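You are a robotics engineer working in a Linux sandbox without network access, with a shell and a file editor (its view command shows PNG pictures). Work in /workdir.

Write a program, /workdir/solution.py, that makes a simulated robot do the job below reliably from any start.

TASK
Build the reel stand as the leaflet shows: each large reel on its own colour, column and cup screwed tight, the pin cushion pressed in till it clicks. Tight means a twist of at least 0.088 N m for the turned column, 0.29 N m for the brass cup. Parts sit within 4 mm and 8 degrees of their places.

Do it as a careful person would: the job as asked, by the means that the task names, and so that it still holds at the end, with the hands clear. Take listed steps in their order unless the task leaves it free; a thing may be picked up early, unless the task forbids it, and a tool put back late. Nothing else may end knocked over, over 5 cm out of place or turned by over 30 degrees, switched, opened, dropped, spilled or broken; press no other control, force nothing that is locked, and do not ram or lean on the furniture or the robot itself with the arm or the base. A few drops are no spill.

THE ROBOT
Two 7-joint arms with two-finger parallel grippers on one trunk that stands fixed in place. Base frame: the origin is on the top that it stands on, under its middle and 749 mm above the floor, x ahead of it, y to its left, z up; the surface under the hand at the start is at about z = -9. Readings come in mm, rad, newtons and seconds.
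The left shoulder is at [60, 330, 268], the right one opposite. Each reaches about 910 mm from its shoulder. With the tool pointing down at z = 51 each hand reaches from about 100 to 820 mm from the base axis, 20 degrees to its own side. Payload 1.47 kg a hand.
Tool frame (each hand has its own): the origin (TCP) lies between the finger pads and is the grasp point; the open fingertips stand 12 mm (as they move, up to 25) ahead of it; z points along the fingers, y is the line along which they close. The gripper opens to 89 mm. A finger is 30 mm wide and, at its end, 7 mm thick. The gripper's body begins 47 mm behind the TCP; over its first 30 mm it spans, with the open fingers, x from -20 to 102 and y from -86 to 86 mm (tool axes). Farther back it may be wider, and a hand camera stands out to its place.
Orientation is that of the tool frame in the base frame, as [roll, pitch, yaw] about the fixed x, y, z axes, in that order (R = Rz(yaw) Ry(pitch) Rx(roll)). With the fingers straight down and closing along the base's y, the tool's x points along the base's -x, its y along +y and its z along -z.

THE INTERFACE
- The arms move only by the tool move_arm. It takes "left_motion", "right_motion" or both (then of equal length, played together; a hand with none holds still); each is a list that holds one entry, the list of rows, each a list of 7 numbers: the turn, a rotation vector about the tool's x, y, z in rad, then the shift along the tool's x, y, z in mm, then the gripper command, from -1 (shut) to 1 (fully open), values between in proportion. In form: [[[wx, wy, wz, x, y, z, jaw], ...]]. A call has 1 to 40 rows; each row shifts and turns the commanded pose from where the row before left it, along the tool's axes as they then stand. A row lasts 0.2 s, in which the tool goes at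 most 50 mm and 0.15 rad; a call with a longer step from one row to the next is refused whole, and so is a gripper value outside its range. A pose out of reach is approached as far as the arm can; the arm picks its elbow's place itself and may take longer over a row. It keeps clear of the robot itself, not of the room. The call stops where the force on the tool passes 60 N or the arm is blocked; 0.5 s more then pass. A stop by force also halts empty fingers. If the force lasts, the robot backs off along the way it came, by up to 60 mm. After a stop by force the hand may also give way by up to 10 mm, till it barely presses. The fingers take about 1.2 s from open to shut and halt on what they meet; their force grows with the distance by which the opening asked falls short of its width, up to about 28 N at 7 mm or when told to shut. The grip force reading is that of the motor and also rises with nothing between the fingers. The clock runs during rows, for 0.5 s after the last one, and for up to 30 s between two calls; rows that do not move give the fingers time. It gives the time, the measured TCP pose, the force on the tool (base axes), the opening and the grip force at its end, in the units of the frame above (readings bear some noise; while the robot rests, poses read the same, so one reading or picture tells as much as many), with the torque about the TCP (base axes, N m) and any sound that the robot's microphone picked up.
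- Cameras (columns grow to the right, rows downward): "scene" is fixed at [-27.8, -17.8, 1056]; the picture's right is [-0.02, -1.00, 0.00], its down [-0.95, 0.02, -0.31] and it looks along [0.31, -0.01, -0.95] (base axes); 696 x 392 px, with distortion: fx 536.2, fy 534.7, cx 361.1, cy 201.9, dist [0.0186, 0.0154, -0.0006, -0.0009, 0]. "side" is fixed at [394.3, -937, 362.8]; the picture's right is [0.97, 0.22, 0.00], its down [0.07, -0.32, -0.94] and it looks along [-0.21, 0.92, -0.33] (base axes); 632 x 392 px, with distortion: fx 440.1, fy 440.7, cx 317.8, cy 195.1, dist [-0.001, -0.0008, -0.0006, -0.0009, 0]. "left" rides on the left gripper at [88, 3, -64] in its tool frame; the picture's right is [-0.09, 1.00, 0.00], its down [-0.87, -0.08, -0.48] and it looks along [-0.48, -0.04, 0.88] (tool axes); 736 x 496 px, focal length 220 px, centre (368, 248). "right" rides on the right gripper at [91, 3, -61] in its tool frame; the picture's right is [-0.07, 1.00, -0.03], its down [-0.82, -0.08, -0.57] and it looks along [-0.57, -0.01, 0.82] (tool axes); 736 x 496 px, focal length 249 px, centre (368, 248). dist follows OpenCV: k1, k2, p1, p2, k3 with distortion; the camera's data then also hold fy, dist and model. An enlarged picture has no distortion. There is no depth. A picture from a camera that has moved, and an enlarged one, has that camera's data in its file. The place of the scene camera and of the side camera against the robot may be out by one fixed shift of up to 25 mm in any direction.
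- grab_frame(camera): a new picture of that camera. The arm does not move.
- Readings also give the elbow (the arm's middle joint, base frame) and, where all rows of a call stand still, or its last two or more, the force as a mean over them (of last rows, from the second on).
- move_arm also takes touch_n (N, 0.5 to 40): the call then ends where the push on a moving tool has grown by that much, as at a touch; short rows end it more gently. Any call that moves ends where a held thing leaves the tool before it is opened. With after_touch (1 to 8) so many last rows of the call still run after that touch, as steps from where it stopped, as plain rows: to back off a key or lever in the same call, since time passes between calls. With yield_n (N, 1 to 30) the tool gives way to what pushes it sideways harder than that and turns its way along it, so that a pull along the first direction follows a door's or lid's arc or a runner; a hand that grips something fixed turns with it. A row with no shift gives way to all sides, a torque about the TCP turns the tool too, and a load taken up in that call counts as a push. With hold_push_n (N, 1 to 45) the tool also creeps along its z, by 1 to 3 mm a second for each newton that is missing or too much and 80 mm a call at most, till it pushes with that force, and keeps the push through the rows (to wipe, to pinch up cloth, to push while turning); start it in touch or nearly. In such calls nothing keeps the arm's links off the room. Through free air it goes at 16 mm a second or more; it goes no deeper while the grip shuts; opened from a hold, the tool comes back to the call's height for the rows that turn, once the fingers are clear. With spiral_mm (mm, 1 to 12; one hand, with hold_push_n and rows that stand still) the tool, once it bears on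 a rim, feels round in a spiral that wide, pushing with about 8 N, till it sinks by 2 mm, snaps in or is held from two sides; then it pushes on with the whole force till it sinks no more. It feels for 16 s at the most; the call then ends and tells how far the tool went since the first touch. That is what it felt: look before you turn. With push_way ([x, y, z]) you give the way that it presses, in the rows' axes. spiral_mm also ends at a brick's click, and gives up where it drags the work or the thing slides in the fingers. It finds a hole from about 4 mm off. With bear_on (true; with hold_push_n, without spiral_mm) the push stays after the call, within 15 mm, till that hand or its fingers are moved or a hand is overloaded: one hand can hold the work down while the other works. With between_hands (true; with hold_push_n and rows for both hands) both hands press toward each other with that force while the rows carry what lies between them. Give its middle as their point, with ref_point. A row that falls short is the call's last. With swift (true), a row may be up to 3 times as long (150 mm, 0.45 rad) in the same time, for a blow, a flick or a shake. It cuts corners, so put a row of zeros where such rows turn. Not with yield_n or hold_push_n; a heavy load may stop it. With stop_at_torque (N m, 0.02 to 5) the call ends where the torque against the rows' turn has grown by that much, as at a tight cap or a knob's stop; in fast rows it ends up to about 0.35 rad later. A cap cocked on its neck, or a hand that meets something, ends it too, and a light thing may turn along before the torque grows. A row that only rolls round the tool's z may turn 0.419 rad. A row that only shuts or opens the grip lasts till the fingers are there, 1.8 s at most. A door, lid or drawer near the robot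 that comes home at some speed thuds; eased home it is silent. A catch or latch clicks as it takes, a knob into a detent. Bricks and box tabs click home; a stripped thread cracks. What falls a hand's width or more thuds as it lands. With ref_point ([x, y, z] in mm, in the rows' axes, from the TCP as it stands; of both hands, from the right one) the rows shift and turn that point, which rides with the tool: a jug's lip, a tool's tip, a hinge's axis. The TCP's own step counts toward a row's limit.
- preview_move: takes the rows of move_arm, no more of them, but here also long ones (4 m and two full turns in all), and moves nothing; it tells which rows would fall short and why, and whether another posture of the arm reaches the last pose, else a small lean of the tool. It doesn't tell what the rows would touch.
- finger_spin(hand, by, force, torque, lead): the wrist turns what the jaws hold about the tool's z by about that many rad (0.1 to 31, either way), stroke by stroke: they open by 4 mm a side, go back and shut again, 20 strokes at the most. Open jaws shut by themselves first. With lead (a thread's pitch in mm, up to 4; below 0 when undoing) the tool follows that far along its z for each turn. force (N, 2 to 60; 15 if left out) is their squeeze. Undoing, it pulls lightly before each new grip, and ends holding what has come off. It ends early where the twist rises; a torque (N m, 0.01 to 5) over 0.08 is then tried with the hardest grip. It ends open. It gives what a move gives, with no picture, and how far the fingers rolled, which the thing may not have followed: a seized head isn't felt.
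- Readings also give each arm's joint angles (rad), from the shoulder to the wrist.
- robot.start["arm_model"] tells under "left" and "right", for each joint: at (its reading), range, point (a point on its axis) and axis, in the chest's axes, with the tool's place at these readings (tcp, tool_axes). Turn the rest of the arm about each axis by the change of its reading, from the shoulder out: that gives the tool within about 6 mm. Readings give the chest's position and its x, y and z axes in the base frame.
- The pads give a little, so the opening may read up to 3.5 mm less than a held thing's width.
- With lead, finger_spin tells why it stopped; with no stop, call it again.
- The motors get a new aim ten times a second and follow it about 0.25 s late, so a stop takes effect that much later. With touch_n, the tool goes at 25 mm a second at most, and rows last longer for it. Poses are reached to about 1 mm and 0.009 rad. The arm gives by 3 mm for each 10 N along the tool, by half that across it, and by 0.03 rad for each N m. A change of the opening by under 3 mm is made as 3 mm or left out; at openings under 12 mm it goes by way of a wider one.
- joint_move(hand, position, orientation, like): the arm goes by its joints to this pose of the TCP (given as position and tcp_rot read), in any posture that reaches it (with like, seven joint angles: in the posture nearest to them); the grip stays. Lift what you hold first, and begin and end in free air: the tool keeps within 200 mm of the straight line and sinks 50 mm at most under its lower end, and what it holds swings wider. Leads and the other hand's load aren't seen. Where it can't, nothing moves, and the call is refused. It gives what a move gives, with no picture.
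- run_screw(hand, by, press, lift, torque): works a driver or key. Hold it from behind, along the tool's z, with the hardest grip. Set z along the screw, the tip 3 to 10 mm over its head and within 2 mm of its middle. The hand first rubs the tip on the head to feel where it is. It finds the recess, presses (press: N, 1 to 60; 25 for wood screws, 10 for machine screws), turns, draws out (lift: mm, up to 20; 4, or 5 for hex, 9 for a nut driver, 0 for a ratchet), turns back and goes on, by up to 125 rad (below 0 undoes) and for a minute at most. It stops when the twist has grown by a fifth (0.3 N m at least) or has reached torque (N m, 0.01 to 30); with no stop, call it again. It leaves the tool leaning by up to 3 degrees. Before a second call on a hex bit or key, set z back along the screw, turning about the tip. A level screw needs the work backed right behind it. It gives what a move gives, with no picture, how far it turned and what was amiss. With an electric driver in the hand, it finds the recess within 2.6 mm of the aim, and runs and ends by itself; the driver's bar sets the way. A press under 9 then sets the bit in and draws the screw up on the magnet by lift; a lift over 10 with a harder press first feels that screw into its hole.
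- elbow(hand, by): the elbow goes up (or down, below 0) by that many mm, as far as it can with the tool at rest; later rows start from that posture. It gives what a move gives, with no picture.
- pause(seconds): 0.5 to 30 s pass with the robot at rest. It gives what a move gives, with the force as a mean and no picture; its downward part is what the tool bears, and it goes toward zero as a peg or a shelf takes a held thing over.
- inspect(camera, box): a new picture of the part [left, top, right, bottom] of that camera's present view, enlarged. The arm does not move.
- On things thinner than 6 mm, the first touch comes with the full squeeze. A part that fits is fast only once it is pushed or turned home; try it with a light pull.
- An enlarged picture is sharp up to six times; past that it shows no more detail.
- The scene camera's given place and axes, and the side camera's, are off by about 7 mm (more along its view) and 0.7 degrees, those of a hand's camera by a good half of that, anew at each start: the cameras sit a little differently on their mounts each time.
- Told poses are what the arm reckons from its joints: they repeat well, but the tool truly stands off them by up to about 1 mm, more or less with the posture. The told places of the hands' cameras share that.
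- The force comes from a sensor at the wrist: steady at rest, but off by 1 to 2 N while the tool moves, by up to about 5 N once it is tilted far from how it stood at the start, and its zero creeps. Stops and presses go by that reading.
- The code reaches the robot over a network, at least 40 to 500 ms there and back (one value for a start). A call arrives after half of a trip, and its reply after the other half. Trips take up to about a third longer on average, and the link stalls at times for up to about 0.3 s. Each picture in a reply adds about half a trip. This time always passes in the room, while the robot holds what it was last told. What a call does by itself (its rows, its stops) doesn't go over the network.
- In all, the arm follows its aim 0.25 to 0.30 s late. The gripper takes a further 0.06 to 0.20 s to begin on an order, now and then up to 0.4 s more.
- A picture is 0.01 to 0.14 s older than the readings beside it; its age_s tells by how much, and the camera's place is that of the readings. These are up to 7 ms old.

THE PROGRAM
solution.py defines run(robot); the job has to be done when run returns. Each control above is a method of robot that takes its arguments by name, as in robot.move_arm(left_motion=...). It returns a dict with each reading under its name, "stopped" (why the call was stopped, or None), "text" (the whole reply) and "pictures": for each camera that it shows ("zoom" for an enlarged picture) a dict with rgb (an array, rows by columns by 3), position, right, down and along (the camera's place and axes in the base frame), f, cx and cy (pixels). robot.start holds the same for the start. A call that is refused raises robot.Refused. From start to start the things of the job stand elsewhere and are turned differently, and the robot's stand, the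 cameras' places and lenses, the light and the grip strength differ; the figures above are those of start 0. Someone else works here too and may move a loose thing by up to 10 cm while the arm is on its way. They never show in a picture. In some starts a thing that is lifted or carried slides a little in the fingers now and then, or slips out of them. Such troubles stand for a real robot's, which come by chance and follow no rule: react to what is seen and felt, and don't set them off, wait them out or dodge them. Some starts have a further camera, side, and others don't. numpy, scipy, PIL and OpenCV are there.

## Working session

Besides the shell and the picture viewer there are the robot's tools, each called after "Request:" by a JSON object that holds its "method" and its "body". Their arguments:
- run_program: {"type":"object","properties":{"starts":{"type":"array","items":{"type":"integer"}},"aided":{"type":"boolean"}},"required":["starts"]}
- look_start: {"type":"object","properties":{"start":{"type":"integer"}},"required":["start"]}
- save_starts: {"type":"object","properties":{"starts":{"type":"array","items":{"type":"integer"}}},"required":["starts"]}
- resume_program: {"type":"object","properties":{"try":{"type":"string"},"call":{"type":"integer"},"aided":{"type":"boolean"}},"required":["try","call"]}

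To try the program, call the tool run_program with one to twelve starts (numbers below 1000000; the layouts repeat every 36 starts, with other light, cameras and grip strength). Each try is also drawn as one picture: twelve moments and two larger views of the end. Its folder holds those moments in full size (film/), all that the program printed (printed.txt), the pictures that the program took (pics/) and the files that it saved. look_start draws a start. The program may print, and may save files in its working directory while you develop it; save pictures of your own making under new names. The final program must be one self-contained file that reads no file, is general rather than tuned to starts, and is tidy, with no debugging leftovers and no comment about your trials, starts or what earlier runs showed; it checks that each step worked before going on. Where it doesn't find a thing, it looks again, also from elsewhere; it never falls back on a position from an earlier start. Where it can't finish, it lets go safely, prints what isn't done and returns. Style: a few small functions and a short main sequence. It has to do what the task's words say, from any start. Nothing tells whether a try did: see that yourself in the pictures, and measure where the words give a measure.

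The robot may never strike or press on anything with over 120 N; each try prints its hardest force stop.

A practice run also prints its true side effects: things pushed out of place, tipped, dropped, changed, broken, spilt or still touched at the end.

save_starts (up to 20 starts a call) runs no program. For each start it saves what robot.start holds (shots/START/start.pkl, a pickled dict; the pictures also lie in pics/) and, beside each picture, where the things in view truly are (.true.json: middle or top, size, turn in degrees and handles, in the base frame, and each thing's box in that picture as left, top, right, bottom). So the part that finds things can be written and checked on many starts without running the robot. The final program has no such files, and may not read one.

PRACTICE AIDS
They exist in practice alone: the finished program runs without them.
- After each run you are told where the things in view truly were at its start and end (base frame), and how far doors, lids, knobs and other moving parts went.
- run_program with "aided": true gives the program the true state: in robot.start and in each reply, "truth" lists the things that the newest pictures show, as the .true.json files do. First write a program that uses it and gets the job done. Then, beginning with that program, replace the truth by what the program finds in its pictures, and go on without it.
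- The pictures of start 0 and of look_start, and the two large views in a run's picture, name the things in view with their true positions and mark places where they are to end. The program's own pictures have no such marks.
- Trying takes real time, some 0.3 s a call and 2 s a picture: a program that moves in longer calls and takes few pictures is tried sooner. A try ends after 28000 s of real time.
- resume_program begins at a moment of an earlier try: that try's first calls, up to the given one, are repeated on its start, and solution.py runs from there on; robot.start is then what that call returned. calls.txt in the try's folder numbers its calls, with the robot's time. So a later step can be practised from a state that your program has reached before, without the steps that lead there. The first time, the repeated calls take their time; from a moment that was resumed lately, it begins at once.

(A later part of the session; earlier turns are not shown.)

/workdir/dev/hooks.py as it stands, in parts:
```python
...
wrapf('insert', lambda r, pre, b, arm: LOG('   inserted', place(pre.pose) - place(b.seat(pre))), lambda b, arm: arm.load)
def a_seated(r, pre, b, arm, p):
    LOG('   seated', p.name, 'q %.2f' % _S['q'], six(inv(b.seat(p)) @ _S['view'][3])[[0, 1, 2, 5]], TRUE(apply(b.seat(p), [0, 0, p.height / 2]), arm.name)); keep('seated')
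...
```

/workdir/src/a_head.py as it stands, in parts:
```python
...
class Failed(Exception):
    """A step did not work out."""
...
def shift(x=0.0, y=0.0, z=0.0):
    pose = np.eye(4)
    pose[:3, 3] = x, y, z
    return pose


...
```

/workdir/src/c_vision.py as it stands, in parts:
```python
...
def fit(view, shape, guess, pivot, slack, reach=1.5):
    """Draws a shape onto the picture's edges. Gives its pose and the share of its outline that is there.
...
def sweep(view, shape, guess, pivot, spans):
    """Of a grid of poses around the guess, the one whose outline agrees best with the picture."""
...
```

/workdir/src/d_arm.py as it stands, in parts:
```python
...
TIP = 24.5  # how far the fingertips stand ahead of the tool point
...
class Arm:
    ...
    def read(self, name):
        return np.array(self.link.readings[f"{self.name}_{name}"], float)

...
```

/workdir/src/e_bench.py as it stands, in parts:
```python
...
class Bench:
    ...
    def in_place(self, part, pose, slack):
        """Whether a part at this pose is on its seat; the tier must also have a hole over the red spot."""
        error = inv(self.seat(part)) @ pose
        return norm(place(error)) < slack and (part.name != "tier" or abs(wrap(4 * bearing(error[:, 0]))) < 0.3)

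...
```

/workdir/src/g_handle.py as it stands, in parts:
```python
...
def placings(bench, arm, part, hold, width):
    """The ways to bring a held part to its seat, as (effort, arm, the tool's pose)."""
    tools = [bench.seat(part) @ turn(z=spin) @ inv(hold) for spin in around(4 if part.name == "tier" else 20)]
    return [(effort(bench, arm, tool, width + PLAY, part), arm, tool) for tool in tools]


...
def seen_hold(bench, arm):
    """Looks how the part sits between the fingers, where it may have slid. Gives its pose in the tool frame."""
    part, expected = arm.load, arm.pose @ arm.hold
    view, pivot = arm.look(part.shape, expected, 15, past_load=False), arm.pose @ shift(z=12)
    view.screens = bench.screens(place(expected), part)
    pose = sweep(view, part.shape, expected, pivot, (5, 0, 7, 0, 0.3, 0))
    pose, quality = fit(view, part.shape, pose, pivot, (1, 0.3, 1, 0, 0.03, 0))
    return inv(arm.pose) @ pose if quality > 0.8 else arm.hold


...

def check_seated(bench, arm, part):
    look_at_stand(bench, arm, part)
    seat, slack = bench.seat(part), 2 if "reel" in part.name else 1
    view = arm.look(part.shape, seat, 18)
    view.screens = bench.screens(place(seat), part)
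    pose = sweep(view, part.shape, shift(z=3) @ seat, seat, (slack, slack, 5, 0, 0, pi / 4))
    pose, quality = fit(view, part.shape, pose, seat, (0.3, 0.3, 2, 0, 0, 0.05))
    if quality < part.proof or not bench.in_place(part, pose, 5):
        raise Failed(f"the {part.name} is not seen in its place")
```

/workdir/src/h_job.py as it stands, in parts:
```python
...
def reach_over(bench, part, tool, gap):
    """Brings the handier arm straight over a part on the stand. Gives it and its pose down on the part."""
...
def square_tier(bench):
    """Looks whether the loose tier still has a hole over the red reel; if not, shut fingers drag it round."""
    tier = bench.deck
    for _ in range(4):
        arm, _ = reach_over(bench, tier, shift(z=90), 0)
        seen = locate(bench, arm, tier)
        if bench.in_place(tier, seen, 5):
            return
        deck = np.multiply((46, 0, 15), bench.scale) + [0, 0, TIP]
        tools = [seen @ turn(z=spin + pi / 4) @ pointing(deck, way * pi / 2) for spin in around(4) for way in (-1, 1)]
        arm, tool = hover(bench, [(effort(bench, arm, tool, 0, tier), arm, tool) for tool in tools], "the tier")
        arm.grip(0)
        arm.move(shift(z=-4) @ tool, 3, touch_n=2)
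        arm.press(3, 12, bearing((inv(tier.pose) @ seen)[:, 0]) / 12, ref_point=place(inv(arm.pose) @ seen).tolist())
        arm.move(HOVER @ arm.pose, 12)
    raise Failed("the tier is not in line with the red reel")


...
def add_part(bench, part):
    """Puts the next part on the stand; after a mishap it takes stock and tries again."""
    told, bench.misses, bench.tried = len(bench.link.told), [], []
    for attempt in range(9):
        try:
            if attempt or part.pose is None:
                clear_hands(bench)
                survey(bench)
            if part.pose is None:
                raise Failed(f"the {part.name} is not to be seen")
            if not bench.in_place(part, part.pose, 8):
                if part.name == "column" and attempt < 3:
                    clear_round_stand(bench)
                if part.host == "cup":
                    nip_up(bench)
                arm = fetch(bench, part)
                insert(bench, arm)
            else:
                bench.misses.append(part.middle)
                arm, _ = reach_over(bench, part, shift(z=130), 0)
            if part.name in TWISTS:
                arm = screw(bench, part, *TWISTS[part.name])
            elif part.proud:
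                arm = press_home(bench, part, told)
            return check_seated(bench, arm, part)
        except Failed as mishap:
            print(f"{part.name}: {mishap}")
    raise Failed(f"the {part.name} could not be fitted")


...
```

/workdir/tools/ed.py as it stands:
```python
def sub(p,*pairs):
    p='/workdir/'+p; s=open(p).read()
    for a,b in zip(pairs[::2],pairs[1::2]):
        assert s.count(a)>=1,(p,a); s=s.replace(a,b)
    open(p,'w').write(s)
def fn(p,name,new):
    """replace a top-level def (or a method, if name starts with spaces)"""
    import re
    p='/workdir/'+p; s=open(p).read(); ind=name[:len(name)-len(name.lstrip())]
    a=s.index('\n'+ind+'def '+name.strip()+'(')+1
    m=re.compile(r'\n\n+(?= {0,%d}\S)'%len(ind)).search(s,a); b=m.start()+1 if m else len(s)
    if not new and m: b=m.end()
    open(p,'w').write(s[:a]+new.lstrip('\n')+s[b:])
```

```bash
cd /workdir; python3 - <<'E'
exec(open('/workdir/tools/ed.py').read())
sub('src/g_handle.py','''    pose = sweep(view, part.shape, expected, pivot, (5, 0, 7, 0, 0.3, 0))
    pose, quality = fit(view, part.shape, pose, pivot, (1, 0.3, 1, 0, 0.03, 0))
''','''    aside = 0 if part.name == "pin" else 1  # a pin is too thin to show its distance from the camera
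    pose = sweep(view, part.shape, expected, pivot, (5 * aside, 0, 7, 0, 0.3, 0))
    pose, quality = fit(view, part.shape, pose, pivot, (aside, 0.3, 1, 0, 0.03, 0))
''','def check_seated(bench, arm, part):','def check_seated(bench, arm, part, proud=0):','not bench.in_place(part, pose, 5):\n        raise Failed(f"the {part.name} is not seen','not bench.in_place(part, pose, 5 + proud):\n        raise Failed(f"the {part.name} is not seen')
sub('src/h_job.py','reach_over(bench, tier, shift(z=90), 0)','reach_over(bench, tier, shift(z=72 * bench.scale + TIP), 0)',
'''                arm, _ = reach_over(bench, part, shift(z=130), 0)
''','''                arm, _ = reach_over(bench, part, shift(z=130), 0)
                check_seated(bench, arm, part, part.proud)
''')
E
tools/mk; cat tools/sim.py | head -70; cat tools/simall
```

```text
1467 /workdir/solution.py
# kinematics-only run of the whole job on saved layouts
exec(open('/workdir/tools/off.py').read())
class Kin(Fake):
    def bind(s,b): s.arms={a.name:a for a in b.arms}; s.ext=[]; s.b=b
    def at(s,a,j,gap=None):
        T=a.chain(j)[0]; gap=a.read('opening') if gap is None else gap
        s.ext.append(max(a.limbs(j)[:,1].max()+55,apply(T,a.hull(gap))[:,1].max()))
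        return {a.name+'_position':place(T),a.name+'_tcp_rot':Rotation.from_matrix(T[:3,:3]).as_euler('xyz'),a.name+'_joint angles':j,a.name+'_opening':gap,'text':'snap','stopped':None}
    def joint_move(s,hand,like,**k):
        a=s.arms[hand]
        for j in np.linspace(a.read('joint angles'),like,8): r=s.at(a,j)
        return r
    def preview_move(s,**k): return dict(text='')
    def move_arm(s,**k):
        a=s.arms['left' if 'left_motion' in k else 'right']; T=a.pose; j=a.read('joint angles')
        for row in k[a.name+'_motion'][0]: T=T@shift(*row[3:6])@turn(*row[:3])
        assert a.converge(j,T,-1)
        return s.at(a,j,a.gap or None)
def load(n):
    L=pickle.load(open(f'/workdir/lay/{n}.pkl','rb')); F=Kin(int(str(n).split('_')[0])); b=Bench(F); F.bind(b)
    b.base.pose=L['base']; b.leaflet.pose=L['leaflet']; b.leaflet.shape=LEAFLET.moved(scale=L.get('lscale',1)); b.scale=L['scale']; b.resize(); b.surveys=2
    for _ in range(L['built']-1): b.tick_off()
    for t,p in zip([b.block]+b.loose,L['found']): t.pose=p
    return b,F
locate=lambda b,a,t:t.pose
def take(arm,goal,width): arm.grip(width+14); arm.move(goal); arm.grip(width)
def screw(b,part,*a):
    tool,width=grasp(part,0); arm,g=reach_over(b,part,tool,width+14); return arm
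def press_home(b,part,told): return reach_over(b,part,shift(z=part.height+TIP),0)[0]
def check_seated(*a): pass
def survey(b): raise KeyboardInterrupt
_hover=hover
def hover(b,options,what):
    r=_hover(b,options,what); c=next(o[0] for o in options if o[2] is r[1])
    if c>float(os.environ.get('C',12)): out.append('%s %s (%d,%d) c%.0f/%d%s'%(what.replace('the ',''),r[0].name[0],*place(r[1])[:2],c,sum(o[0]<np.inf for o in options),' l%.1f'%r[3] if len(r)>3 and r[3] is not None else ''))
    return r
def simulate(n,b,F):
    global out; out=[]; t0=time.time()
    for arm in b.arms: arm.move(shift(min(0,420-arm.pose[0,3]),0,max(0,410-arm.pose[2,3]))@arm.pose)
    clear_hands(b); e0=max(F.ext); F.ext.clear(); ymax=max(t.middle[1] for t in b.loose if t.pose is not None)
    while b.loose:
        p=b.loose[0]; m=None if p.pose is None else p.middle[:2].round()
        try: add_part(b,p)
        except KeyboardInterrupt:
            out.append(f'FAIL {p.name} {m}')
            for a in b.arms: a.load=None
        except Failed as e: out.append(f'FAIL2 {e}')
        b.tick_off()
        if '_' in str(n): break
    print(n,'%.0fs'%(time.time()-t0),'ext %.0f %.0f y %.0f b %.0f |'%(e0,max(F.ext or [0]),ymax,b.base.pose[1,3]),'; '.join(out),flush=True)
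if __name__=='__main__' and 'sim.py' in sys.argv[0]:
    for n in sys.argv[1:]: simulate(n,*load(n))
export OMP_NUM_THREADS=1 OPENBLAS_NUM_THREADS=1; cd /workdir; printf '%s\n' ${@:-$(ls lay | grep -v _ | sed 's/.pkl//')} | xargs -P2 -n1 python3 tools/sim.py 2>&1 | grep -vE '^[a-z ]+: ' | sort -n
```

```bash
cd /workdir; awk 'length>120{print FILENAME": "FNR": "$0}' src/*.py; python3 -m pyflakes solution.py 2>&1 | head; grep -n "#" solution.py | grep -v "# -----" | sed 's/.*#/#/' 
```

```text
src/g_handle.py: 173:         if lean is not None and min(cost for cost, *_ in placings(bench, arm, part, arm.hold, arm.read("opening"))) < 25:
python3.13: No module named pyflakes
# shapes with their poses, which may hide what is looked for
# grain that runs all one way earns little
# how far the fingertips stand ahead of the tool point
# by how much open fingers are wider than what they take
# with its housing away from the other arm
# the part in the fingers, and its pose in the tool frame
# keeps the elbow off a wall at the side, and off the camera's mast
# what it goes on
# where its foot belongs on the stand
# the height on it down to which the fingers go
# how far it sinks onto its host
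# how much of that is left for screwing or pressing
# the ways it can come to rest
# its pose before it was lifted
# what to look for, where that is not its shape
# the heights of flat tops
# for the part at hand: where it was not to be had, and poses already tried
# how far aside the arms may go freely; beyond that there may be a wall
# the spot known as the red one may be covered by now
# a spin with both fingers at one height
# a pin is too thin to show its distance from the camera
# N m: what counts as tight, and what is aimed at
# so that it begins slowly
# the pads are slipping
```

```bash
cd /workdir; python3 - <<'E'
exec(open('/workdir/tools/ed.py').read())
sub('src/g_handle.py','''        if lean is not None and min(cost for cost, *_ in placings(bench, arm, part, arm.hold, arm.read("opening"))) < 25:
''','''        ways = [] if lean is None else placings(bench, arm, part, arm.hold, arm.read("opening"))
        if any(cost < 25 for cost, *_ in ways):
''')
E
tools/mk; python3 - <<'E'
import ast,re
s=open('/workdir/solution.py').read(); t=ast.parse(s)
names=[n.name for n in ast.walk(t) if isinstance(n,(ast.FunctionDef,ast.ClassDef))]+[x.id for n in t.body if isinstance(n,ast.Assign) for x in ast.walk(n.targets[0]) if isinstance(x,ast.Name)]+[a.asname or a.name for n in t.body if isinstance(n,(ast.Import,ast.ImportFrom)) for a in n.names]
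print([n for n in names if len(re.findall(r'\b'+n+r'\b',s))<2])
E
tools/mk dev/hooks.py
```

```text
1468 /workdir/solution.py
['run', '__add__', '__call__']
1559 /workdir/solution.py
```

Request:
{"method": "run_program", "body": {"starts": [324,325,326,327,328,329,330,331]}}

```text
start 324: the program crashed; ended at 885 s after 498 calls; force stops 0; side effects: none; picture: runs/052_start324/film.png
truly, at the start (base frame, mm): reel stand base middle [267.0, 66.0, 20.0], turned -102.0 degrees; large red reel middle [193.0, -293.0, 15.0], turned 153.0 degrees; large yellow reel middle [274.0, 371.0, 15.0], turned -127.0 degrees; large green reel middle [458.0, -32.0, 15.0], turned 118.0 degrees; large blue reel middle [489.0, 334.0, 15.0], turned -112.0 degrees; large pink reel middle [503.0, 236.0, 15.0], turned 177.0 degrees; upper tier middle [201.0, -156.0, 6.0], turned -28.0 degrees; brass pin middle [367.0, 344.0, 20.0], turned -17.0 degrees; small white reel middle [387.0, -348.0, 7.0], turned 5.0 degrees; brass pin middle [348.0, 311.0, 20.0], turned -24.0 degrees; small white reel middle [452.0, 103.0, 7.0], turned 27.0 degrees; brass pin middle [328.0, 278.0, 20.0], turned -147.0 degrees; small white reel middle [261.0, -395.0, 7.0], turned -173.0 degrees; brass pin middle [308.0, 245.0, 20.0], turned -73.0 degrees; small white reel middle [455.0, 18.0, 7.0], turned -172.0 degrees; turned column middle [404.0, -227.0, 7.0], turned -83.0 degrees
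truly, at the end (base frame, mm): reel stand base middle [267.0, 67.0, 20.0], turned -103.0 degrees; large red reel middle [204.0, 81.0, 34.0], turned -17.0 degrees; large yellow reel middle [235.0, 13.0, 34.0], turned -173.0 degrees; large green reel middle [310.0, 19.0, 34.0], turned 126.0 degrees; large blue reel middle [327.0, 91.0, 34.0], turned -66.0 degrees; large pink reel middle [262.0, 131.0, 34.0], turned 98.0 degrees; upper tier middle [267.0, 67.0, 102.0], turned -13.0 degrees; brass pin middle [367.0, 344.0, 20.0], turned -17.0 degrees; small white reel middle [387.0, -348.0, 7.0], turned 5.0 degrees; brass pin middle [348.0, 311.0, 20.0], turned -24.0 degrees; small white reel middle [452.0, 103.0, 7.0], turned 27.0 degrees; brass pin middle [328.0, 278.0, 20.0], turned -147.0 degrees; small white reel middle [261.0, -395.0, 7.0], turned -173.0 degrees; brass pin middle [308.0, 245.0, 20.0], turned -73.0 degrees; small white reel middle [455.0, 18.0, 7.0], turned -172.0 degrees; turned column middle [267.0, 67.0, 69.0], turned 136.0 degrees
large reel: the fingers did not get hold
tier: the tier is not seen in its place
Traceback (most recent call last):
  File "solution.py", line 1459, in run
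    build(bench)
    ~~~~~^^^^^^^
  File "solution.py", line 1449, in build
    add_part(bench, bench.loose[0])
    ~~~~~~~~^^^^^^^^^^^^^^^^^^^^^^^
  File "solution.py", line 1504, in g
    try: r = f(*a, **k)
             ~^^^^^^^^^
  File "solution.py", line 1504, in g
    try: r = f(*a, **k)
             ~^^^^^^^^^
  File "solution.py", line 1426, in add_part
    check_seated(bench, arm, part, part.proud)
    ~~~~~~~~~~~~^^^^^^^^^^^^^^^^^^^^^^^^^^^^^^
  File "solution.py", line 1509, in g
    if after: after(r, pre, *a)
              ~~~~~^^^^^^^^^^^^
TypeError: a_seated() takes 5 positional arguments but 6 were given

start 325: the program ran to its end; ended at 1288 s after 837 calls; force stops 0; side effects: none; picture: runs/052_start325/film.png
truly, at the start (base frame, mm): reel stand base middle [262.0, 64.0, 26.0], turned -85.0 degrees; large red reel middle [309.0, 188.0, 21.0], turned 174.0 degrees; large yellow reel middle [429.0, 146.0, 21.0], turned 77.0 degrees; large green reel middle [215.0, 270.0, 21.0], turned -167.0 degrees; large blue reel middle [234.0, -312.0, 21.0], turned 30.0 degrees; large pink reel middle [415.0, -208.0, 21.0], turned -103.0 degrees; upper tier middle [222.0, -111.0, 13.0], turned 107.0 degrees; brass pin middle [356.0, -130.0, 26.0], turned 123.0 degrees; small white reel middle [300.0, 319.0, 14.0], turned -141.0 degrees; brass pin middle [353.0, -166.0, 26.0], turned 51.0 degrees; small white reel middle [333.0, -312.0, 14.0], turned 2.0 degrees; brass pin middle [349.0, -202.0, 26.0], turned -52.0 degrees; small white reel middle [132.0, 9.0, 14.0], turned 16.0 degrees; brass pin middle [346.0, -237.0, 26.0], turned -83.0 degrees; small white reel middle [125.0, 208.0, 14.0], turned 73.0 degrees; turned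 column middle [409.0, 7.0, 14.0], turned 49.0 degrees
truly, at the end (base frame, mm): reel stand base middle [262.0, 64.0, 26.0], turned -85.0 degrees; large red reel middle [203.0, 58.0, 38.0], turned 69.0 degrees; large yellow reel middle [249.0, 5.0, 38.0], turned -113.0 degrees; large green reel middle [313.0, 33.0, 38.0], turned 178.0 degrees; large blue reel middle [307.0, 102.0, 38.0], turned 127.0 degrees; large pink reel middle [239.0, 119.0, 38.0], turned -99.0 degrees; upper tier middle [262.0, 64.0, 102.0], turned -174.0 degrees; small white reel middle [306.0, 68.0, 118.0], turned 173.0 degrees; small white reel middle [259.0, 107.0, 118.0], turned 96.0 degrees; small white reel middle [219.0, 60.0, 118.0], turned 143.0 degrees; brass pin middle [258.0, 108.0, 113.0], turned -3.0 degrees; small white reel middle [267.0, 20.0, 118.0], turned -173.0 degrees; turned column middle [262.0, 64.0, 71.0], turned 57.0 degrees; brass cup middle [262.0, 64.0, 131.0], turned -67.0 degrees; velvet pin cushion middle [262.0, 64.0, 154.0], turned 44.0 degrees
large reel: the fingers did not get hold
The reel stand is built.

start 326: the program ran to its end; ended at 1425 s after 855 calls; force stops 0; side effects: none; picture: runs/052_start326/film.png
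truly, at the start (base frame, mm): reel stand base middle [377.0, 119.0, 24.0], turned -167.0 degrees; large red reel middle [232.0, -325.0, 19.0], turned -26.0 degrees; large yellow reel middle [253.0, 253.0, 19.0], turned 17.0 degrees; large green reel middle [215.0, 575.0, 19.0], turned 105.0 degrees; large blue reel middle [382.0, -208.0, 19.0], turned 113.0 degrees; large pink reel middle [199.0, 42.0, 19.0], turned -16.0 degrees; upper tier middle [231.0, -99.0, 12.0], turned -127.0 degrees; brass pin middle [393.0, -22.0, 24.0], turned -32.0 degrees; small white reel middle [335.0, -23.0, 13.0], turned 134.0 degrees; brass pin middle [395.0, -57.0, 24.0], turned -139.0 degrees; small white reel middle [194.0, 160.0, 13.0], turned 140.0 degrees; brass pin middle [397.0, -91.0, 24.0], turned 10.0 degrees; small white reel middle [342.0, -178.0, 13.0], turned -15.0 degrees; brass pin middle [398.0, -126.0, 24.0], turned -36.0 degrees; small white reel middle [230.0, 427.0, 13.0], turned 141.0 degrees; turned column middle [360.0, 306.0, 13.0], turned -143.0 degrees
truly, at the end (base frame, mm): reel stand base middle [378.0, 119.0, 24.0], turned -167.0 degrees; large red reel middle [365.0, 174.0, 37.0], turned 81.0 degrees; large yellow reel middle [321.0, 124.0, 37.0], turned -57.0 degrees; large green reel middle [355.0, 65.0, 37.0], turned 88.0 degrees; large blue reel middle [423.0, 81.0, 37.0], turned -107.0 degrees; large pink reel middle [428.0, 148.0, 37.0], turned 53.0 degrees; upper tier middle [378.0, 119.0, 99.0], turned -77.0 degrees; brass pin middle [369.0, 161.0, 109.0], turned 107.0 degrees; small white reel middle [338.0, 110.0, 114.0], turned 158.0 degrees; brass pin middle [337.0, 110.0, 109.0], turned -74.0 degrees; small white reel middle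 [369.0, 161.0, 114.0], turned 25.0 degrees; brass pin middle [388.0, 78.0, 109.0], turned -16.0 degrees; small white reel middle [419.0, 129.0, 114.0], turned 121.0 degrees; brass pin middle [420.0, 129.0, 109.0], turned 24.0 degrees; small white reel middle [389.0, 78.0, 114.0], turned -78.0 degrees; turned column middle [378.0, 119.0, 69.0], turned -4.0 degrees
large reel: the large reel is not where it was seen
The reel stand is built.

start 327: the program ran to its end; ended at 1247 s after 807 calls; force stops 0; side effects: none; picture: runs/052_start327/film.png
truly, at the start (base frame, mm): reel stand base middle [309.0, -6.0, 18.0], turned -93.0 degrees; large red reel middle [467.0, -102.0, 13.0], turned 49.0 degrees; large yellow reel middle [150.0, 39.0, 13.0], turned 128.0 degrees; large green reel middle [402.0, -413.0, 13.0], turned -14.0 degrees; large blue reel middle [234.0, 221.0, 13.0], turned -176.0 degrees; large pink reel middle [466.0, 58.0, 13.0], turned -23.0 degrees; upper tier middle [229.0, -303.0, 5.0], turned -4.0 degrees; brass pin middle [279.0, 259.0, 18.0], turned -32.0 degrees; small white reel middle [333.0, -155.0, 6.0], turned -128.0 degrees; brass pin middle [291.0, 293.0, 18.0], turned 141.0 degrees; small white reel middle [265.0, 148.0, 6.0], turned 137.0 degrees; brass pin middle [304.0, 327.0, 18.0], turned 147.0 degrees; small white reel middle [451.0, -44.0, 6.0], turned 27.0 degrees; brass pin middle [316.0, 361.0, 18.0], turned -136.0 degrees; small white reel middle [414.0, -308.0, 6.0], turned -154.0 degrees; turned column middle [406.0, -183.0, 6.0], turned 80.0 degrees
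truly, at the end (base frame, mm): reel stand base middle [310.0, -5.0, 18.0], turned -93.0 degrees; large red reel middle [249.0, -3.0, 31.0], turned -33.0 degrees; large yellow reel middle [288.0, -62.0, 31.0], turned 69.0 degrees; large green reel middle [357.0, -42.0, 31.0], turned 39.0 degrees; large blue reel middle [359.0, 27.0, 31.0], turned 150.0 degrees; large pink reel middle [294.0, 53.0, 31.0], turned -46.0 degrees; upper tier middle [310.0, -6.0, 95.0], turned 86.0 degrees; brass pin middle [266.0, -3.0, 106.0], turned -46.0 degrees; small white reel middle [307.0, -50.0, 111.0], turned -155.0 degrees; brass pin middle [307.0, -50.0, 106.0], turned 30.0 degrees; small white reel middle [266.0, -4.0, 111.0], turned 140.0 degrees; brass pin middle [354.0, -8.0, 106.0], turned 121.0 degrees; small white reel middle [354.0, -8.0, 111.0], turned 41.0 degrees; brass pin middle [313.0, 38.0, 106.0], turned 111.0 degrees; small white reel middle [313.0, 38.0, 111.0], turned -23.0 degrees; turned column middle [310.0, -5.0, 64.0], turned 0.0 degrees
The reel stand is built.

start 328: the program ran to its end; ended at 2274 s after 1324 calls; force stops 0; side effects: none; picture: runs/052_start328/film.png
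truly, at the start (base frame, mm): reel stand base middle [182.0, 133.0, 23.0], turned 154.0 degrees; large red reel middle [72.0, -71.0, 18.0], turned 32.0 degrees; large yellow reel middle [151.0, 518.0, 18.0], turned 35.0 degrees; large green reel middle [386.0, -205.0, 18.0], turned 32.0 degrees; large blue reel middle [120.0, -123.0, 18.0], turned 95.0 degrees; large pink reel middle [446.0, 376.0, 18.0], turned 145.0 degrees; upper tier middle [308.0, -117.0, 9.0], turned -82.0 degrees; brass pin middle [241.0, 451.0, 23.0], turned 50.0 degrees; small white reel middle [345.0, 190.0, 10.0], turned -152.0 degrees; brass pin middle [235.0, 415.0, 23.0], turned 82.0 degrees; small white reel middle [92.0, 251.0, 10.0], turned -77.0 degrees; brass pin middle [228.0, 379.0, 23.0], turned -73.0 degrees; small white reel middle [360.0, 61.0, 10.0], turned 10.0 degrees; brass pin middle [222.0, 343.0, 23.0], turned -156.0 degrees; small white reel middle [258.0, -209.0, 10.0], turned -100.0 degrees; turned column middle [417.0, -96.0, 10.0], turned -87.0 degrees
truly, at the end (base frame, mm): reel stand base middle [182.0, 132.0, 23.0], turned 154.0 degrees; large red reel middle [209.0, 187.0, 36.0], turned 152.0 degrees; large yellow reel middle [138.0, 175.0, 36.0], turned 14.0 degrees; large green reel middle [128.0, 104.0, 36.0], turned 115.0 degrees; large blue reel middle [193.0, 72.0, 36.0], turned 95.0 degrees; large pink reel middle [243.0, 124.0, 36.0], turned 128.0 degrees; upper tier middle [183.0, 132.0, 101.0], turned -9.0 degrees; brass pin middle [227.0, 125.0, 112.0], turned 76.0 degrees; small white reel middle [190.0, 176.0, 117.0], turned -69.0 degrees; brass pin middle [176.0, 88.0, 112.0], turned 132.0 degrees; small white reel middle [92.0,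 251.0, 10.0], turned -77.0 degrees; brass pin middle [139.0, 140.0, 112.0], turned -54.0 degrees; small white reel middle [138.0, 139.0, 117.0], turned 61.0 degrees; brass pin middle [190.0, 176.0, 112.0], turned 83.0 degrees; small white reel middle [176.0, 88.0, 117.0], turned -15.0 degrees; turned column middle [182.0, 132.0, 70.0], turned -120.0 degrees
column: the fingers were held up on their way
large reel: the fingers did not get hold
pin: the pin does not go home
small reel: no hand can get at the small reel
small reel: the stand is not to be seen
small reel: no hand can get at the small reel
small reel: no hand can get at the small reel
small reel: no hand can get at the small reel
small reel: no hand can get at the small reel
small reel: the fingers did not get hold
small reel: the small reel is not seen in its place
small reel: no hand can get at the small reel
small reel: the small reel is not where it was seen
small reel: no hand can get at the small reel
Stopped, as the small reel could not be fitted. Not done: small reel, cushion.

start 329: the program ran to its end; ended at 1311 s after 849 calls; force stops 0; side effects: none; picture: runs/052_start329/film.png
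truly, at the start (base frame, mm): reel stand base middle [284.0, 55.0, 24.0], turned -78.0 degrees; large red reel middle [423.0, -414.0, 19.0], turned -33.0 degrees; large yellow reel middle [370.0, 192.0, 19.0], turned 117.0 degrees; large green reel middle [354.0, 363.0, 19.0], turned 94.0 degrees; large blue reel middle [256.0, 199.0, 19.0], turned 40.0 degrees; large pink reel middle [432.0, 165.0, 19.0], turned -80.0 degrees; upper tier middle [129.0, -184.0, 11.0], turned 77.0 degrees; brass pin middle [333.0, -155.0, 24.0], turned -178.0 degrees; small white reel middle [90.0, 178.0, 12.0], turned 38.0 degrees; brass pin middle [361.0, -178.0, 24.0], turned 72.0 degrees; small white reel middle [285.0, -110.0, 12.0], turned 170.0 degrees; brass pin middle [388.0, -201.0, 24.0], turned 168.0 degrees; small white reel middle [457.0, -353.0, 12.0], turned -176.0 degrees; brass pin middle [416.0, -224.0, 24.0], turned -139.0 degrees; small white reel middle [184.0, -410.0, 12.0], turned -167.0 degrees; turned column middle [332.0, 269.0, 12.0], turned -112.0 degrees
truly, at the end (base frame, mm): reel stand base middle [285.0, 55.0, 24.0], turned -78.0 degrees; large red reel middle [227.0, 41.0, 37.0], turned -59.0 degrees; large yellow reel middle [280.0, -5.0, 37.0], turned 65.0 degrees; large green reel middle [340.0, 31.0, 37.0], turned 51.0 degrees; large blue reel middle [325.0, 99.0, 37.0], turned 124.0 degrees; large pink reel middle [256.0, 106.0, 37.0], turned -50.0 degrees; upper tier middle [286.0, 54.0, 101.0], turned 102.0 degrees; small white reel middle [296.0, 12.0, 116.0], turned -57.0 degrees; small white reel middle [243.0, 45.0, 116.0], turned -140.0 degrees; small white reel middle [329.0, 64.0, 116.0], turned -140.0 degrees; brass pin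 middle [276.0, 97.0, 111.0], turned -59.0 degrees; small white reel middle [276.0, 98.0, 116.0], turned 100.0 degrees; turned column middle [285.0, 55.0, 70.0], turned -145.0 degrees; brass cup middle [285.0, 55.0, 129.0], turned -38.0 degrees; velvet pin cushion middle [285.0, 55.0, 152.0], turned 175.0 degrees
The reel stand is built.

start 330: the program ran to its end; ended at 1839 s after 1145 calls; force stops 0; side effects: none; picture: runs/052_start330/film.png
truly, at the start (base frame, mm): reel stand base middle [302.0, 23.0, 21.0], turned -74.0 degrees; large red reel middle [186.0, -314.0, 16.0], turned -90.0 degrees; large yellow reel middle [359.0, -343.0, 16.0], turned 164.0 degrees; large green reel middle [340.0, -131.0, 16.0], turned 12.0 degrees; large blue reel middle [473.0, -8.0, 16.0], turned -128.0 degrees; large pink reel middle [275.0, 192.0, 16.0], turned 103.0 degrees; upper tier middle [191.0, -161.0, 7.0], turned 150.0 degrees; brass pin middle [393.0, 414.0, 21.0], turned -71.0 degrees; small white reel middle [452.0, 354.0, 8.0], turned -167.0 degrees; brass pin middle [357.0, 406.0, 21.0], turned -14.0 degrees; small white reel middle [125.0, 221.0, 8.0], turned -8.0 degrees; brass pin middle [321.0, 398.0, 21.0], turned 127.0 degrees; small white reel middle [448.0, -333.0, 8.0], turned -80.0 degrees; brass pin middle [285.0, 389.0, 21.0], turned 156.0 degrees; small white reel middle [184.0, 183.0, 8.0], turned -81.0 degrees; turned column middle [380.0, -188.0, 8.0], turned 86.0 degrees
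truly, at the end (base frame, mm): reel stand base middle [304.0, 24.0, 21.0], turned -75.0 degrees; large red reel middle [244.0, 7.0, 34.0], turned 120.0 degrees; large yellow reel middle [301.0, -38.0, 34.0], turned -148.0 degrees; large green reel middle [361.0, 2.0, 34.0], turned 54.0 degrees; large blue reel middle [343.0, 71.0, 34.0], turned 172.0 degrees; large pink reel middle [271.0, 75.0, 34.0], turned 79.0 degrees; upper tier middle [305.0, 24.0, 99.0], turned -164.0 degrees; brass pin middle [293.0, 67.0, 111.0], turned -154.0 degrees; small white reel middle [293.0, 67.0, 116.0], turned 144.0 degrees; brass pin middle [348.0, 36.0, 111.0], turned -7.0 degrees; small white reel middle [317.0, -21.0, 116.0], turned 131.0 degrees; brass pin middle [317.0, -20.0, 111.0], turned 33.0 degrees; small white reel middle [348.0, 36.0, 116.0], turned -56.0 degrees; brass pin middle [261.0, 12.0, 111.0], turned 162.0 degrees; small white reel middle [262.0, 12.0, 116.0], turned -120.0 degrees; turned column middle [304.0, 24.0, 68.0], turned 4.0 degrees
large reel: stopped (right hand): the held thing left the tool; the commanded pose is now the measured one
tier: stopped in row 6 (right hand): the held thing left the tool; the commanded pose is now the measured one
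tier: the fingers did not get hold
small reel: no hand can get at the small reel's place
The reel stand is built.

start 331: the program ran to its end; ended at 1309 s after 823 calls; force stops 0; side effects: none; picture: runs/052_start331/film.png
truly, at the start (base frame, mm): reel stand base middle [314.0, -106.0, 26.0], turned -95.0 degrees; large red reel middle [513.0, 142.0, 21.0], turned 47.0 degrees; large yellow reel middle [177.0, 58.0, 21.0], turned -59.0 degrees; large green reel middle [429.0, -510.0, 21.0], turned 71.0 degrees; large blue reel middle [367.0, -439.0, 21.0], turned 159.0 degrees; large pink reel middle [449.0, 18.0, 21.0], turned -13.0 degrees; upper tier middle [143.0, -165.0, 13.0], turned 49.0 degrees; brass pin middle [374.0, -258.0, 26.0], turned 75.0 degrees; small white reel middle [383.0, -210.0, 14.0], turned 173.0 degrees; brass pin middle [375.0, -294.0, 26.0], turned 128.0 degrees; small white reel middle [344.0, -504.0, 14.0], turned 73.0 degrees; brass pin middle [376.0, -329.0, 26.0], turned 74.0 degrees; small white reel middle [369.0, 254.0, 14.0], turned -102.0 degrees; brass pin middle [377.0, -365.0, 26.0], turned -45.0 degrees; small white reel middle [76.0, 126.0, 14.0], turned 98.0 degrees; turned column middle [349.0, 32.0, 14.0], turned 117.0 degrees
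truly, at the end (base frame, mm): reel stand base middle [357.0, -74.0, 26.0], turned -96.0 degrees; large red reel middle [299.0, -68.0, 39.0], turned 27.0 degrees; large yellow reel middle [333.0, -128.0, 39.0], turned -136.0 degrees; large green reel middle [401.0, -113.0, 39.0], turned 5.0 degrees; large blue reel middle [408.0, -44.0, 39.0], turned 141.0 degrees; large pink reel middle [344.0, -16.0, 39.0], turned 16.0 degrees; upper tier middle [358.0, -73.0, 102.0], turned 174.0 degrees; brass pin middle [314.0, -68.0, 113.0], turned 75.0 degrees; small white reel middle [314.0, -68.0, 118.0], turned -106.0 degrees; brass pin middle [353.0, -116.0, 113.0], turned 33.0 degrees; small white reel middle [363.0, -30.0, 118.0], turned 104.0 degrees; brass pin middle [401.0, -77.0, 113.0], turned 66.0 degrees; small white reel middle [400.0, -77.0, 118.0], turned -90.0 degrees; brass pin middle [363.0, -30.0, 113.0], turned 56.0 degrees; small white reel middle [353.0, -116.0, 118.0], turned 138.0 degrees; turned column middle [357.0, -74.0, 71.0], turned 109.0 degrees
tier: the base is not where it was seen
The reel stand is built.
```

```bash
cd /workdir; sed -i 's/def a_seated(r, pre, b, arm, p):/def a_seated(r, pre, b, arm, p, *more):/' dev/hooks.py; grep -v "^[0-9]* \{5,\}" runs/052_start328/log.txt | cut -c1-190 | sed 's/  */ /g' | awk '/PART tier/{p=1} /PART small/{n++} n==2{p=0} p' | head -120
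```

```text
487 PART tier t 805.1 cpu 239
490 hover the tier left [ 308.1 -116.5 36.4] tilt 0.00 rank 0 cost 1.5 of 642 (0,)
491 locate tier l q 0.95 at [ 308.6 -118. -5.8] moved [ 0.5 -1.5] -0.3
495 took 28.4 of 28.3 off [-0.1 0.4 -0.6]
499 hover the tier's place left [182.9 132.6 128.1] tilt 0.00 rank 0 cost 1.0 of 4 ()
499 hold tier x [ 0.9 -0.4 -0. ]
500 locate base l q 0.81 at [182.4 132.6 -5.8] moved [-0.5 0.1] 0.1
505 LOW tier q 0.94 foot [-1.3 -0.5 0.8] tilt [-0. 0.3 0. ] 
507 HOLD tier q 0.94 foot [-1.2 -0.1 0.7] tilt [-0. 0.5 0. ] 
507 hold tier x [ 0.9 -0.4 -0. ]
508 locate base l q 0.85 at [182.5 132.6 -5.8] moved [ 0.1 -0. ] -0.1
514 inserted [ 0.6 -0.1 -1.6]
515 locate base l q 0.81 at [182.5 132.5 -5.8] moved [-0. -0.1] 0.0
516 seated tier q 0.96 [ 0.1 -0.5 0. 0.7] 
516 PART cup t 857.0 cpu 245
519 hover the cup left [242. 284. 35.8] tilt 0.30 rank 0 cost 5.5 of 223 (-0.3,)
520 locate cup l q 0.94 at [242.8 282.8 -5.8] moved [-0. 1.] -2.9
524 took 43.1 of 44.5 off [ 0.2 -0.4 -0.9]
528 hover the cup's place left [180.6 132.3 156. ] tilt 0.30 rank 0 cost 1.0 of 19 ()
528 hold cup x [ 1. 0.1 -0.3]
529 locate tier l q 0.97 at [181.9 132.4 85.3] moved [-0.6 -0.1] 1.0
534 inserted [-0. 0.3 3.9]
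537 hover the tier left [181.9 132.4 182.7] tilt 0.00 rank 0 cost 2.4 of 2 ()
538 locate base l q 0.84 at [182.7 132.6 -5.8] moved [0.8 0.2] -0.9
539 locate tier l q 0.93 at [183.4 132.5 85.3] moved [ 0.7 -0.1] 0.4
542 hover the cup left [182.7 132.6 157.3] tilt 0.00 rank 0 cost 7.8 of 2 ()
543 locate tier l q 0.95 at [183.5 132.5 85.3] moved [ 0.8 -0.1] 0.4
549 took 44.4 of 44.5 off [-0.2 -0.4 -0.6]
572 stroke twist 0.05
578 took 44.0 of 44.5 off [ 0.1 -0.6 -0.1]
598 stroke twist 0.05
604 took 44.0 of 44.5 off [-0.2 -0.5 -0.5]
624 stroke twist 0.05
630 took 44.4 of 44.5 off [-0.2 -0.5 0. ]
637 stroke twist 0.47000000000000003
639 done screw
640 locate tier l q 0.95 at [183.3 131.5 85.3] moved [-0.1 -1.1] -0.1
641 seated cup q 0.89 [0.8 0.4 1.1 0.1] 
641 PART pin t 1024.1 cpu 256
644 hover the pin left [220.8 341.3 47.9] tilt 0.30 rank 0 cost 8.0 of 152 (-0.3,)
645 locate pin l q 0.94 at [221.6 343.5 -0.7] moved [-1.4 1.4] -4.0
649 took 6.8 of 6.9 off [ 0.4 -0.2 -0.2]
654 hover the pin's place left [203.3 173.3 137.1] tilt 0.30 rank 0 cost 2.5 of 4 ()
654 hold pin x [-0.5 -0.8 -0.3]
655 locate tier l q 0.95 at [184.8 132.2 85.3] moved [1.5 0.7] 0.4
660 LOW pin q 0.62 foot [-10.4 -0.1 0.4] tilt [ -0. -16.7 -0. ] 
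662 HOLD pin q 0.86 foot [ 0.4 -0.7 1.5] tilt [-0. 0.7 0. ] 
662 hold pin x [-0.5 -0.8 -0.3]
663 locate tier l q 0.94 at [184.7 132.1 85.3] moved [-0.1 -0.1] -0.3
669 inserted [ 0.2 -0. -0.9]
670 locate tier l q 0.95 at [185. 132.1 85.3] moved [0.2 0. ] 0.5
671 seated pin q 0.93 [ 0.1 -0.1 -0.1 11. ] 
671 PART pin t 1072.9 cpu 262
675 hover the pin left [227.1 378.9 47.9] tilt 0.30 rank 0 cost 7.8 of 133 (-0.3,)
676 locate pin l q 0.95 at [228.1 379.9 -0.7] moved [-1. 2.] -0.2
680 took 6.8 of 6.9 off [-0.3 -0.2 0.3]
685 hover the pin's place left [141.9 151.6 136.8] tilt 0.31 rank 0 cost 2.0 of 5 ()
685 hold pin x [ 0.9 -0.4 -0.3]
686 locate tier l q 0.94 at [183. 132.7 85.3] moved [-2. 0.6] -0.2
691 inserted [0.1 0.1 0.2]
692 locate tier l q 0.94 at [183.3 132.7 85.3] moved [ 0.3 -0. ] -0.4
693 seated pin q 0.92 [ 0.1 1.1 -0.5 -29. ] 
693 PART pin t 1106.8 cpu 268
697 hover the pin left [233.9 413.7 46.5] tilt 0.15 rank 0 cost 7.6 of 118 (-0.15,)
698 locate pin l q 0.95 at [234.2 416.1 -0.7] moved [-0.9 1.9] 4.7
702 took 6.8 of 6.9 off [ 0.8 0.8 -0.5]
708 hover the pin's place left [164.3 91.9 136. ] tilt 0.15 rank 0 cost 2.4 of 7 ()
708 hold pin x [ 0.5 0.8 -0.1]
709 locate tier l q 0.93 at [182.9 131.2 85.3] moved [-0.4 -1.5] 0.0
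714 inserted [ 0.1 -0.6 0.1]
715 locate tier l q 0.93 at [182.9 131.1 85.3] moved [ 0. -0.1] -0.2
716 seated pin q 0.94 [-1.2 0.1 -1.1 21.3] 
716 PART pin t 1142.5 cpu 274
720 hover the pin left [240.5 450.9 46.5] tilt 0.15 rank 0 cost 7.0 of 135 (-0.15,)
721 locate pin l q 0.95 at [240.9 452.4 -0.7] moved [-0.6 2.2] -1.0
725 took 6.8 of 6.9 off [-0.1 -0.2 0.2]
731 hover the pin's place left [224.3 111.1 135.4] tilt 0.15 rank 0 cost 2.9 of 7 ()
731 hold pin x [-0.8 0.6 -0.1]
732 locate tier l q 0.92 at [184.1 130.8 85.3] moved [ 1.1 -0.3] -0.0
737 LOW pin q 0.66 foot [-9.4 -0.2 -4. ] tilt [ -0. -15.3 -0. ] 
739 HOLD pin q 0.82 foot [ 3.9 -0.5 -4.4] tilt [-0. 6.5 -0. ] 
739 hold pin x [-0.8 0.6 -0.1]
740 locate tier l q 0.92 at [184.1 130.7 85.3] moved [-0. -0.1] -0.2
745 LOW pin q 0.84 foot [ 5.9 -0.3 1.5] tilt [-0. 11.9 -0. ] 
747 HOLD pin q 0.89 foot [-2. 0. 3.7] tilt [-0. -3.6 0. ] 
747 FAILED in insert the pin does not go home q 0.89
753 hover a free spot left [297.4 42.1 40.9] tilt 0.20 rank 0 cost -98.2 of 71 ()
756 done set_down
760 done clear_hands
790 survey base [183.3 130.7 69. ] block [231 397 4]; pin [298 39 16]; small [ 94 250 9]; small [345 188 9]; small [360 60 9]; small [ 259 -209 9]; cushi [359 317 9] cpu 329
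797 hover the pin left [297.7 39.4 41. ] tilt 0.00 rank 0 cost 2.3 of 548 (0,)
798 locate pin l q 0.96 at [298.2 39.9 -5.8] moved [0.6 0.5] -2.1
802 took 6.8 of 6.9 off [0.6 0.1 0.3]
807 hover the pin's place left [225.4 114.5 134.8] tilt 0.01 rank 0 cost 1.7 of 8 ()
807 hold pin x [ 1. -0.3 -0. ]
808 locate tier l q 0.90 at [183.6 132. 85.3] moved [0.3 1.3] -0.1
813 inserted [0.4 0.3 0.2]
814 locate tier l q 0.91 at [183.3 131.9 85.3] moved [-0.2 -0.1] -0.1
815 seated pin q 0.95 [ 0.9 0. -0.1 -12.3] 
815 PART small reel t 1340.8 cpu 336
815 FAILED in hover no hand can get at the small reel q 0.95
815 FAILED in hover no hand can get at the small reel q 0.95
821 done clear_hands
851 FAILED in survey the stand is not to be seen q 0.42
857 done clear_hands
888 survey base [183.5 131.1 69.3] block [231 397 4]; small [345 189 9]; small [360 60 9]; small [ 259 -209 9]; small None; cushi [359 317 9] cpu 386
896 hover the small reel left [345.2 188.6 32.9] tilt 0.00 rank 0 cost 1.7 of 475 (0,)
897 locate small reel l q 0.93 at [345.3 189.9 -5.8] moved [0.1 1.3] -0.6
901 took 24.9 of 25.3 off [ 0.3 -0.8 -0. ]
905 hover the small reel's place left [199.4 173.1 139.2] tilt 0.00 rank 0 cost 1.3 of 6 ()
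905 hold small reel x [ 0.3 0.9 -0. ]
906 locate tier l q 0.92 at [183.2 131.6 85.3] moved [-0.3 0.5] -0.3
911 inserted [ 0.5 -0.1 0.2]
912 locate tier l q 0.91 at [183.4 131.3 85.3] moved [ 0.2 -0.2] 0.0
913 seated small reel q 0.97 [-0. 0.1 0.1 -0.7] 
```

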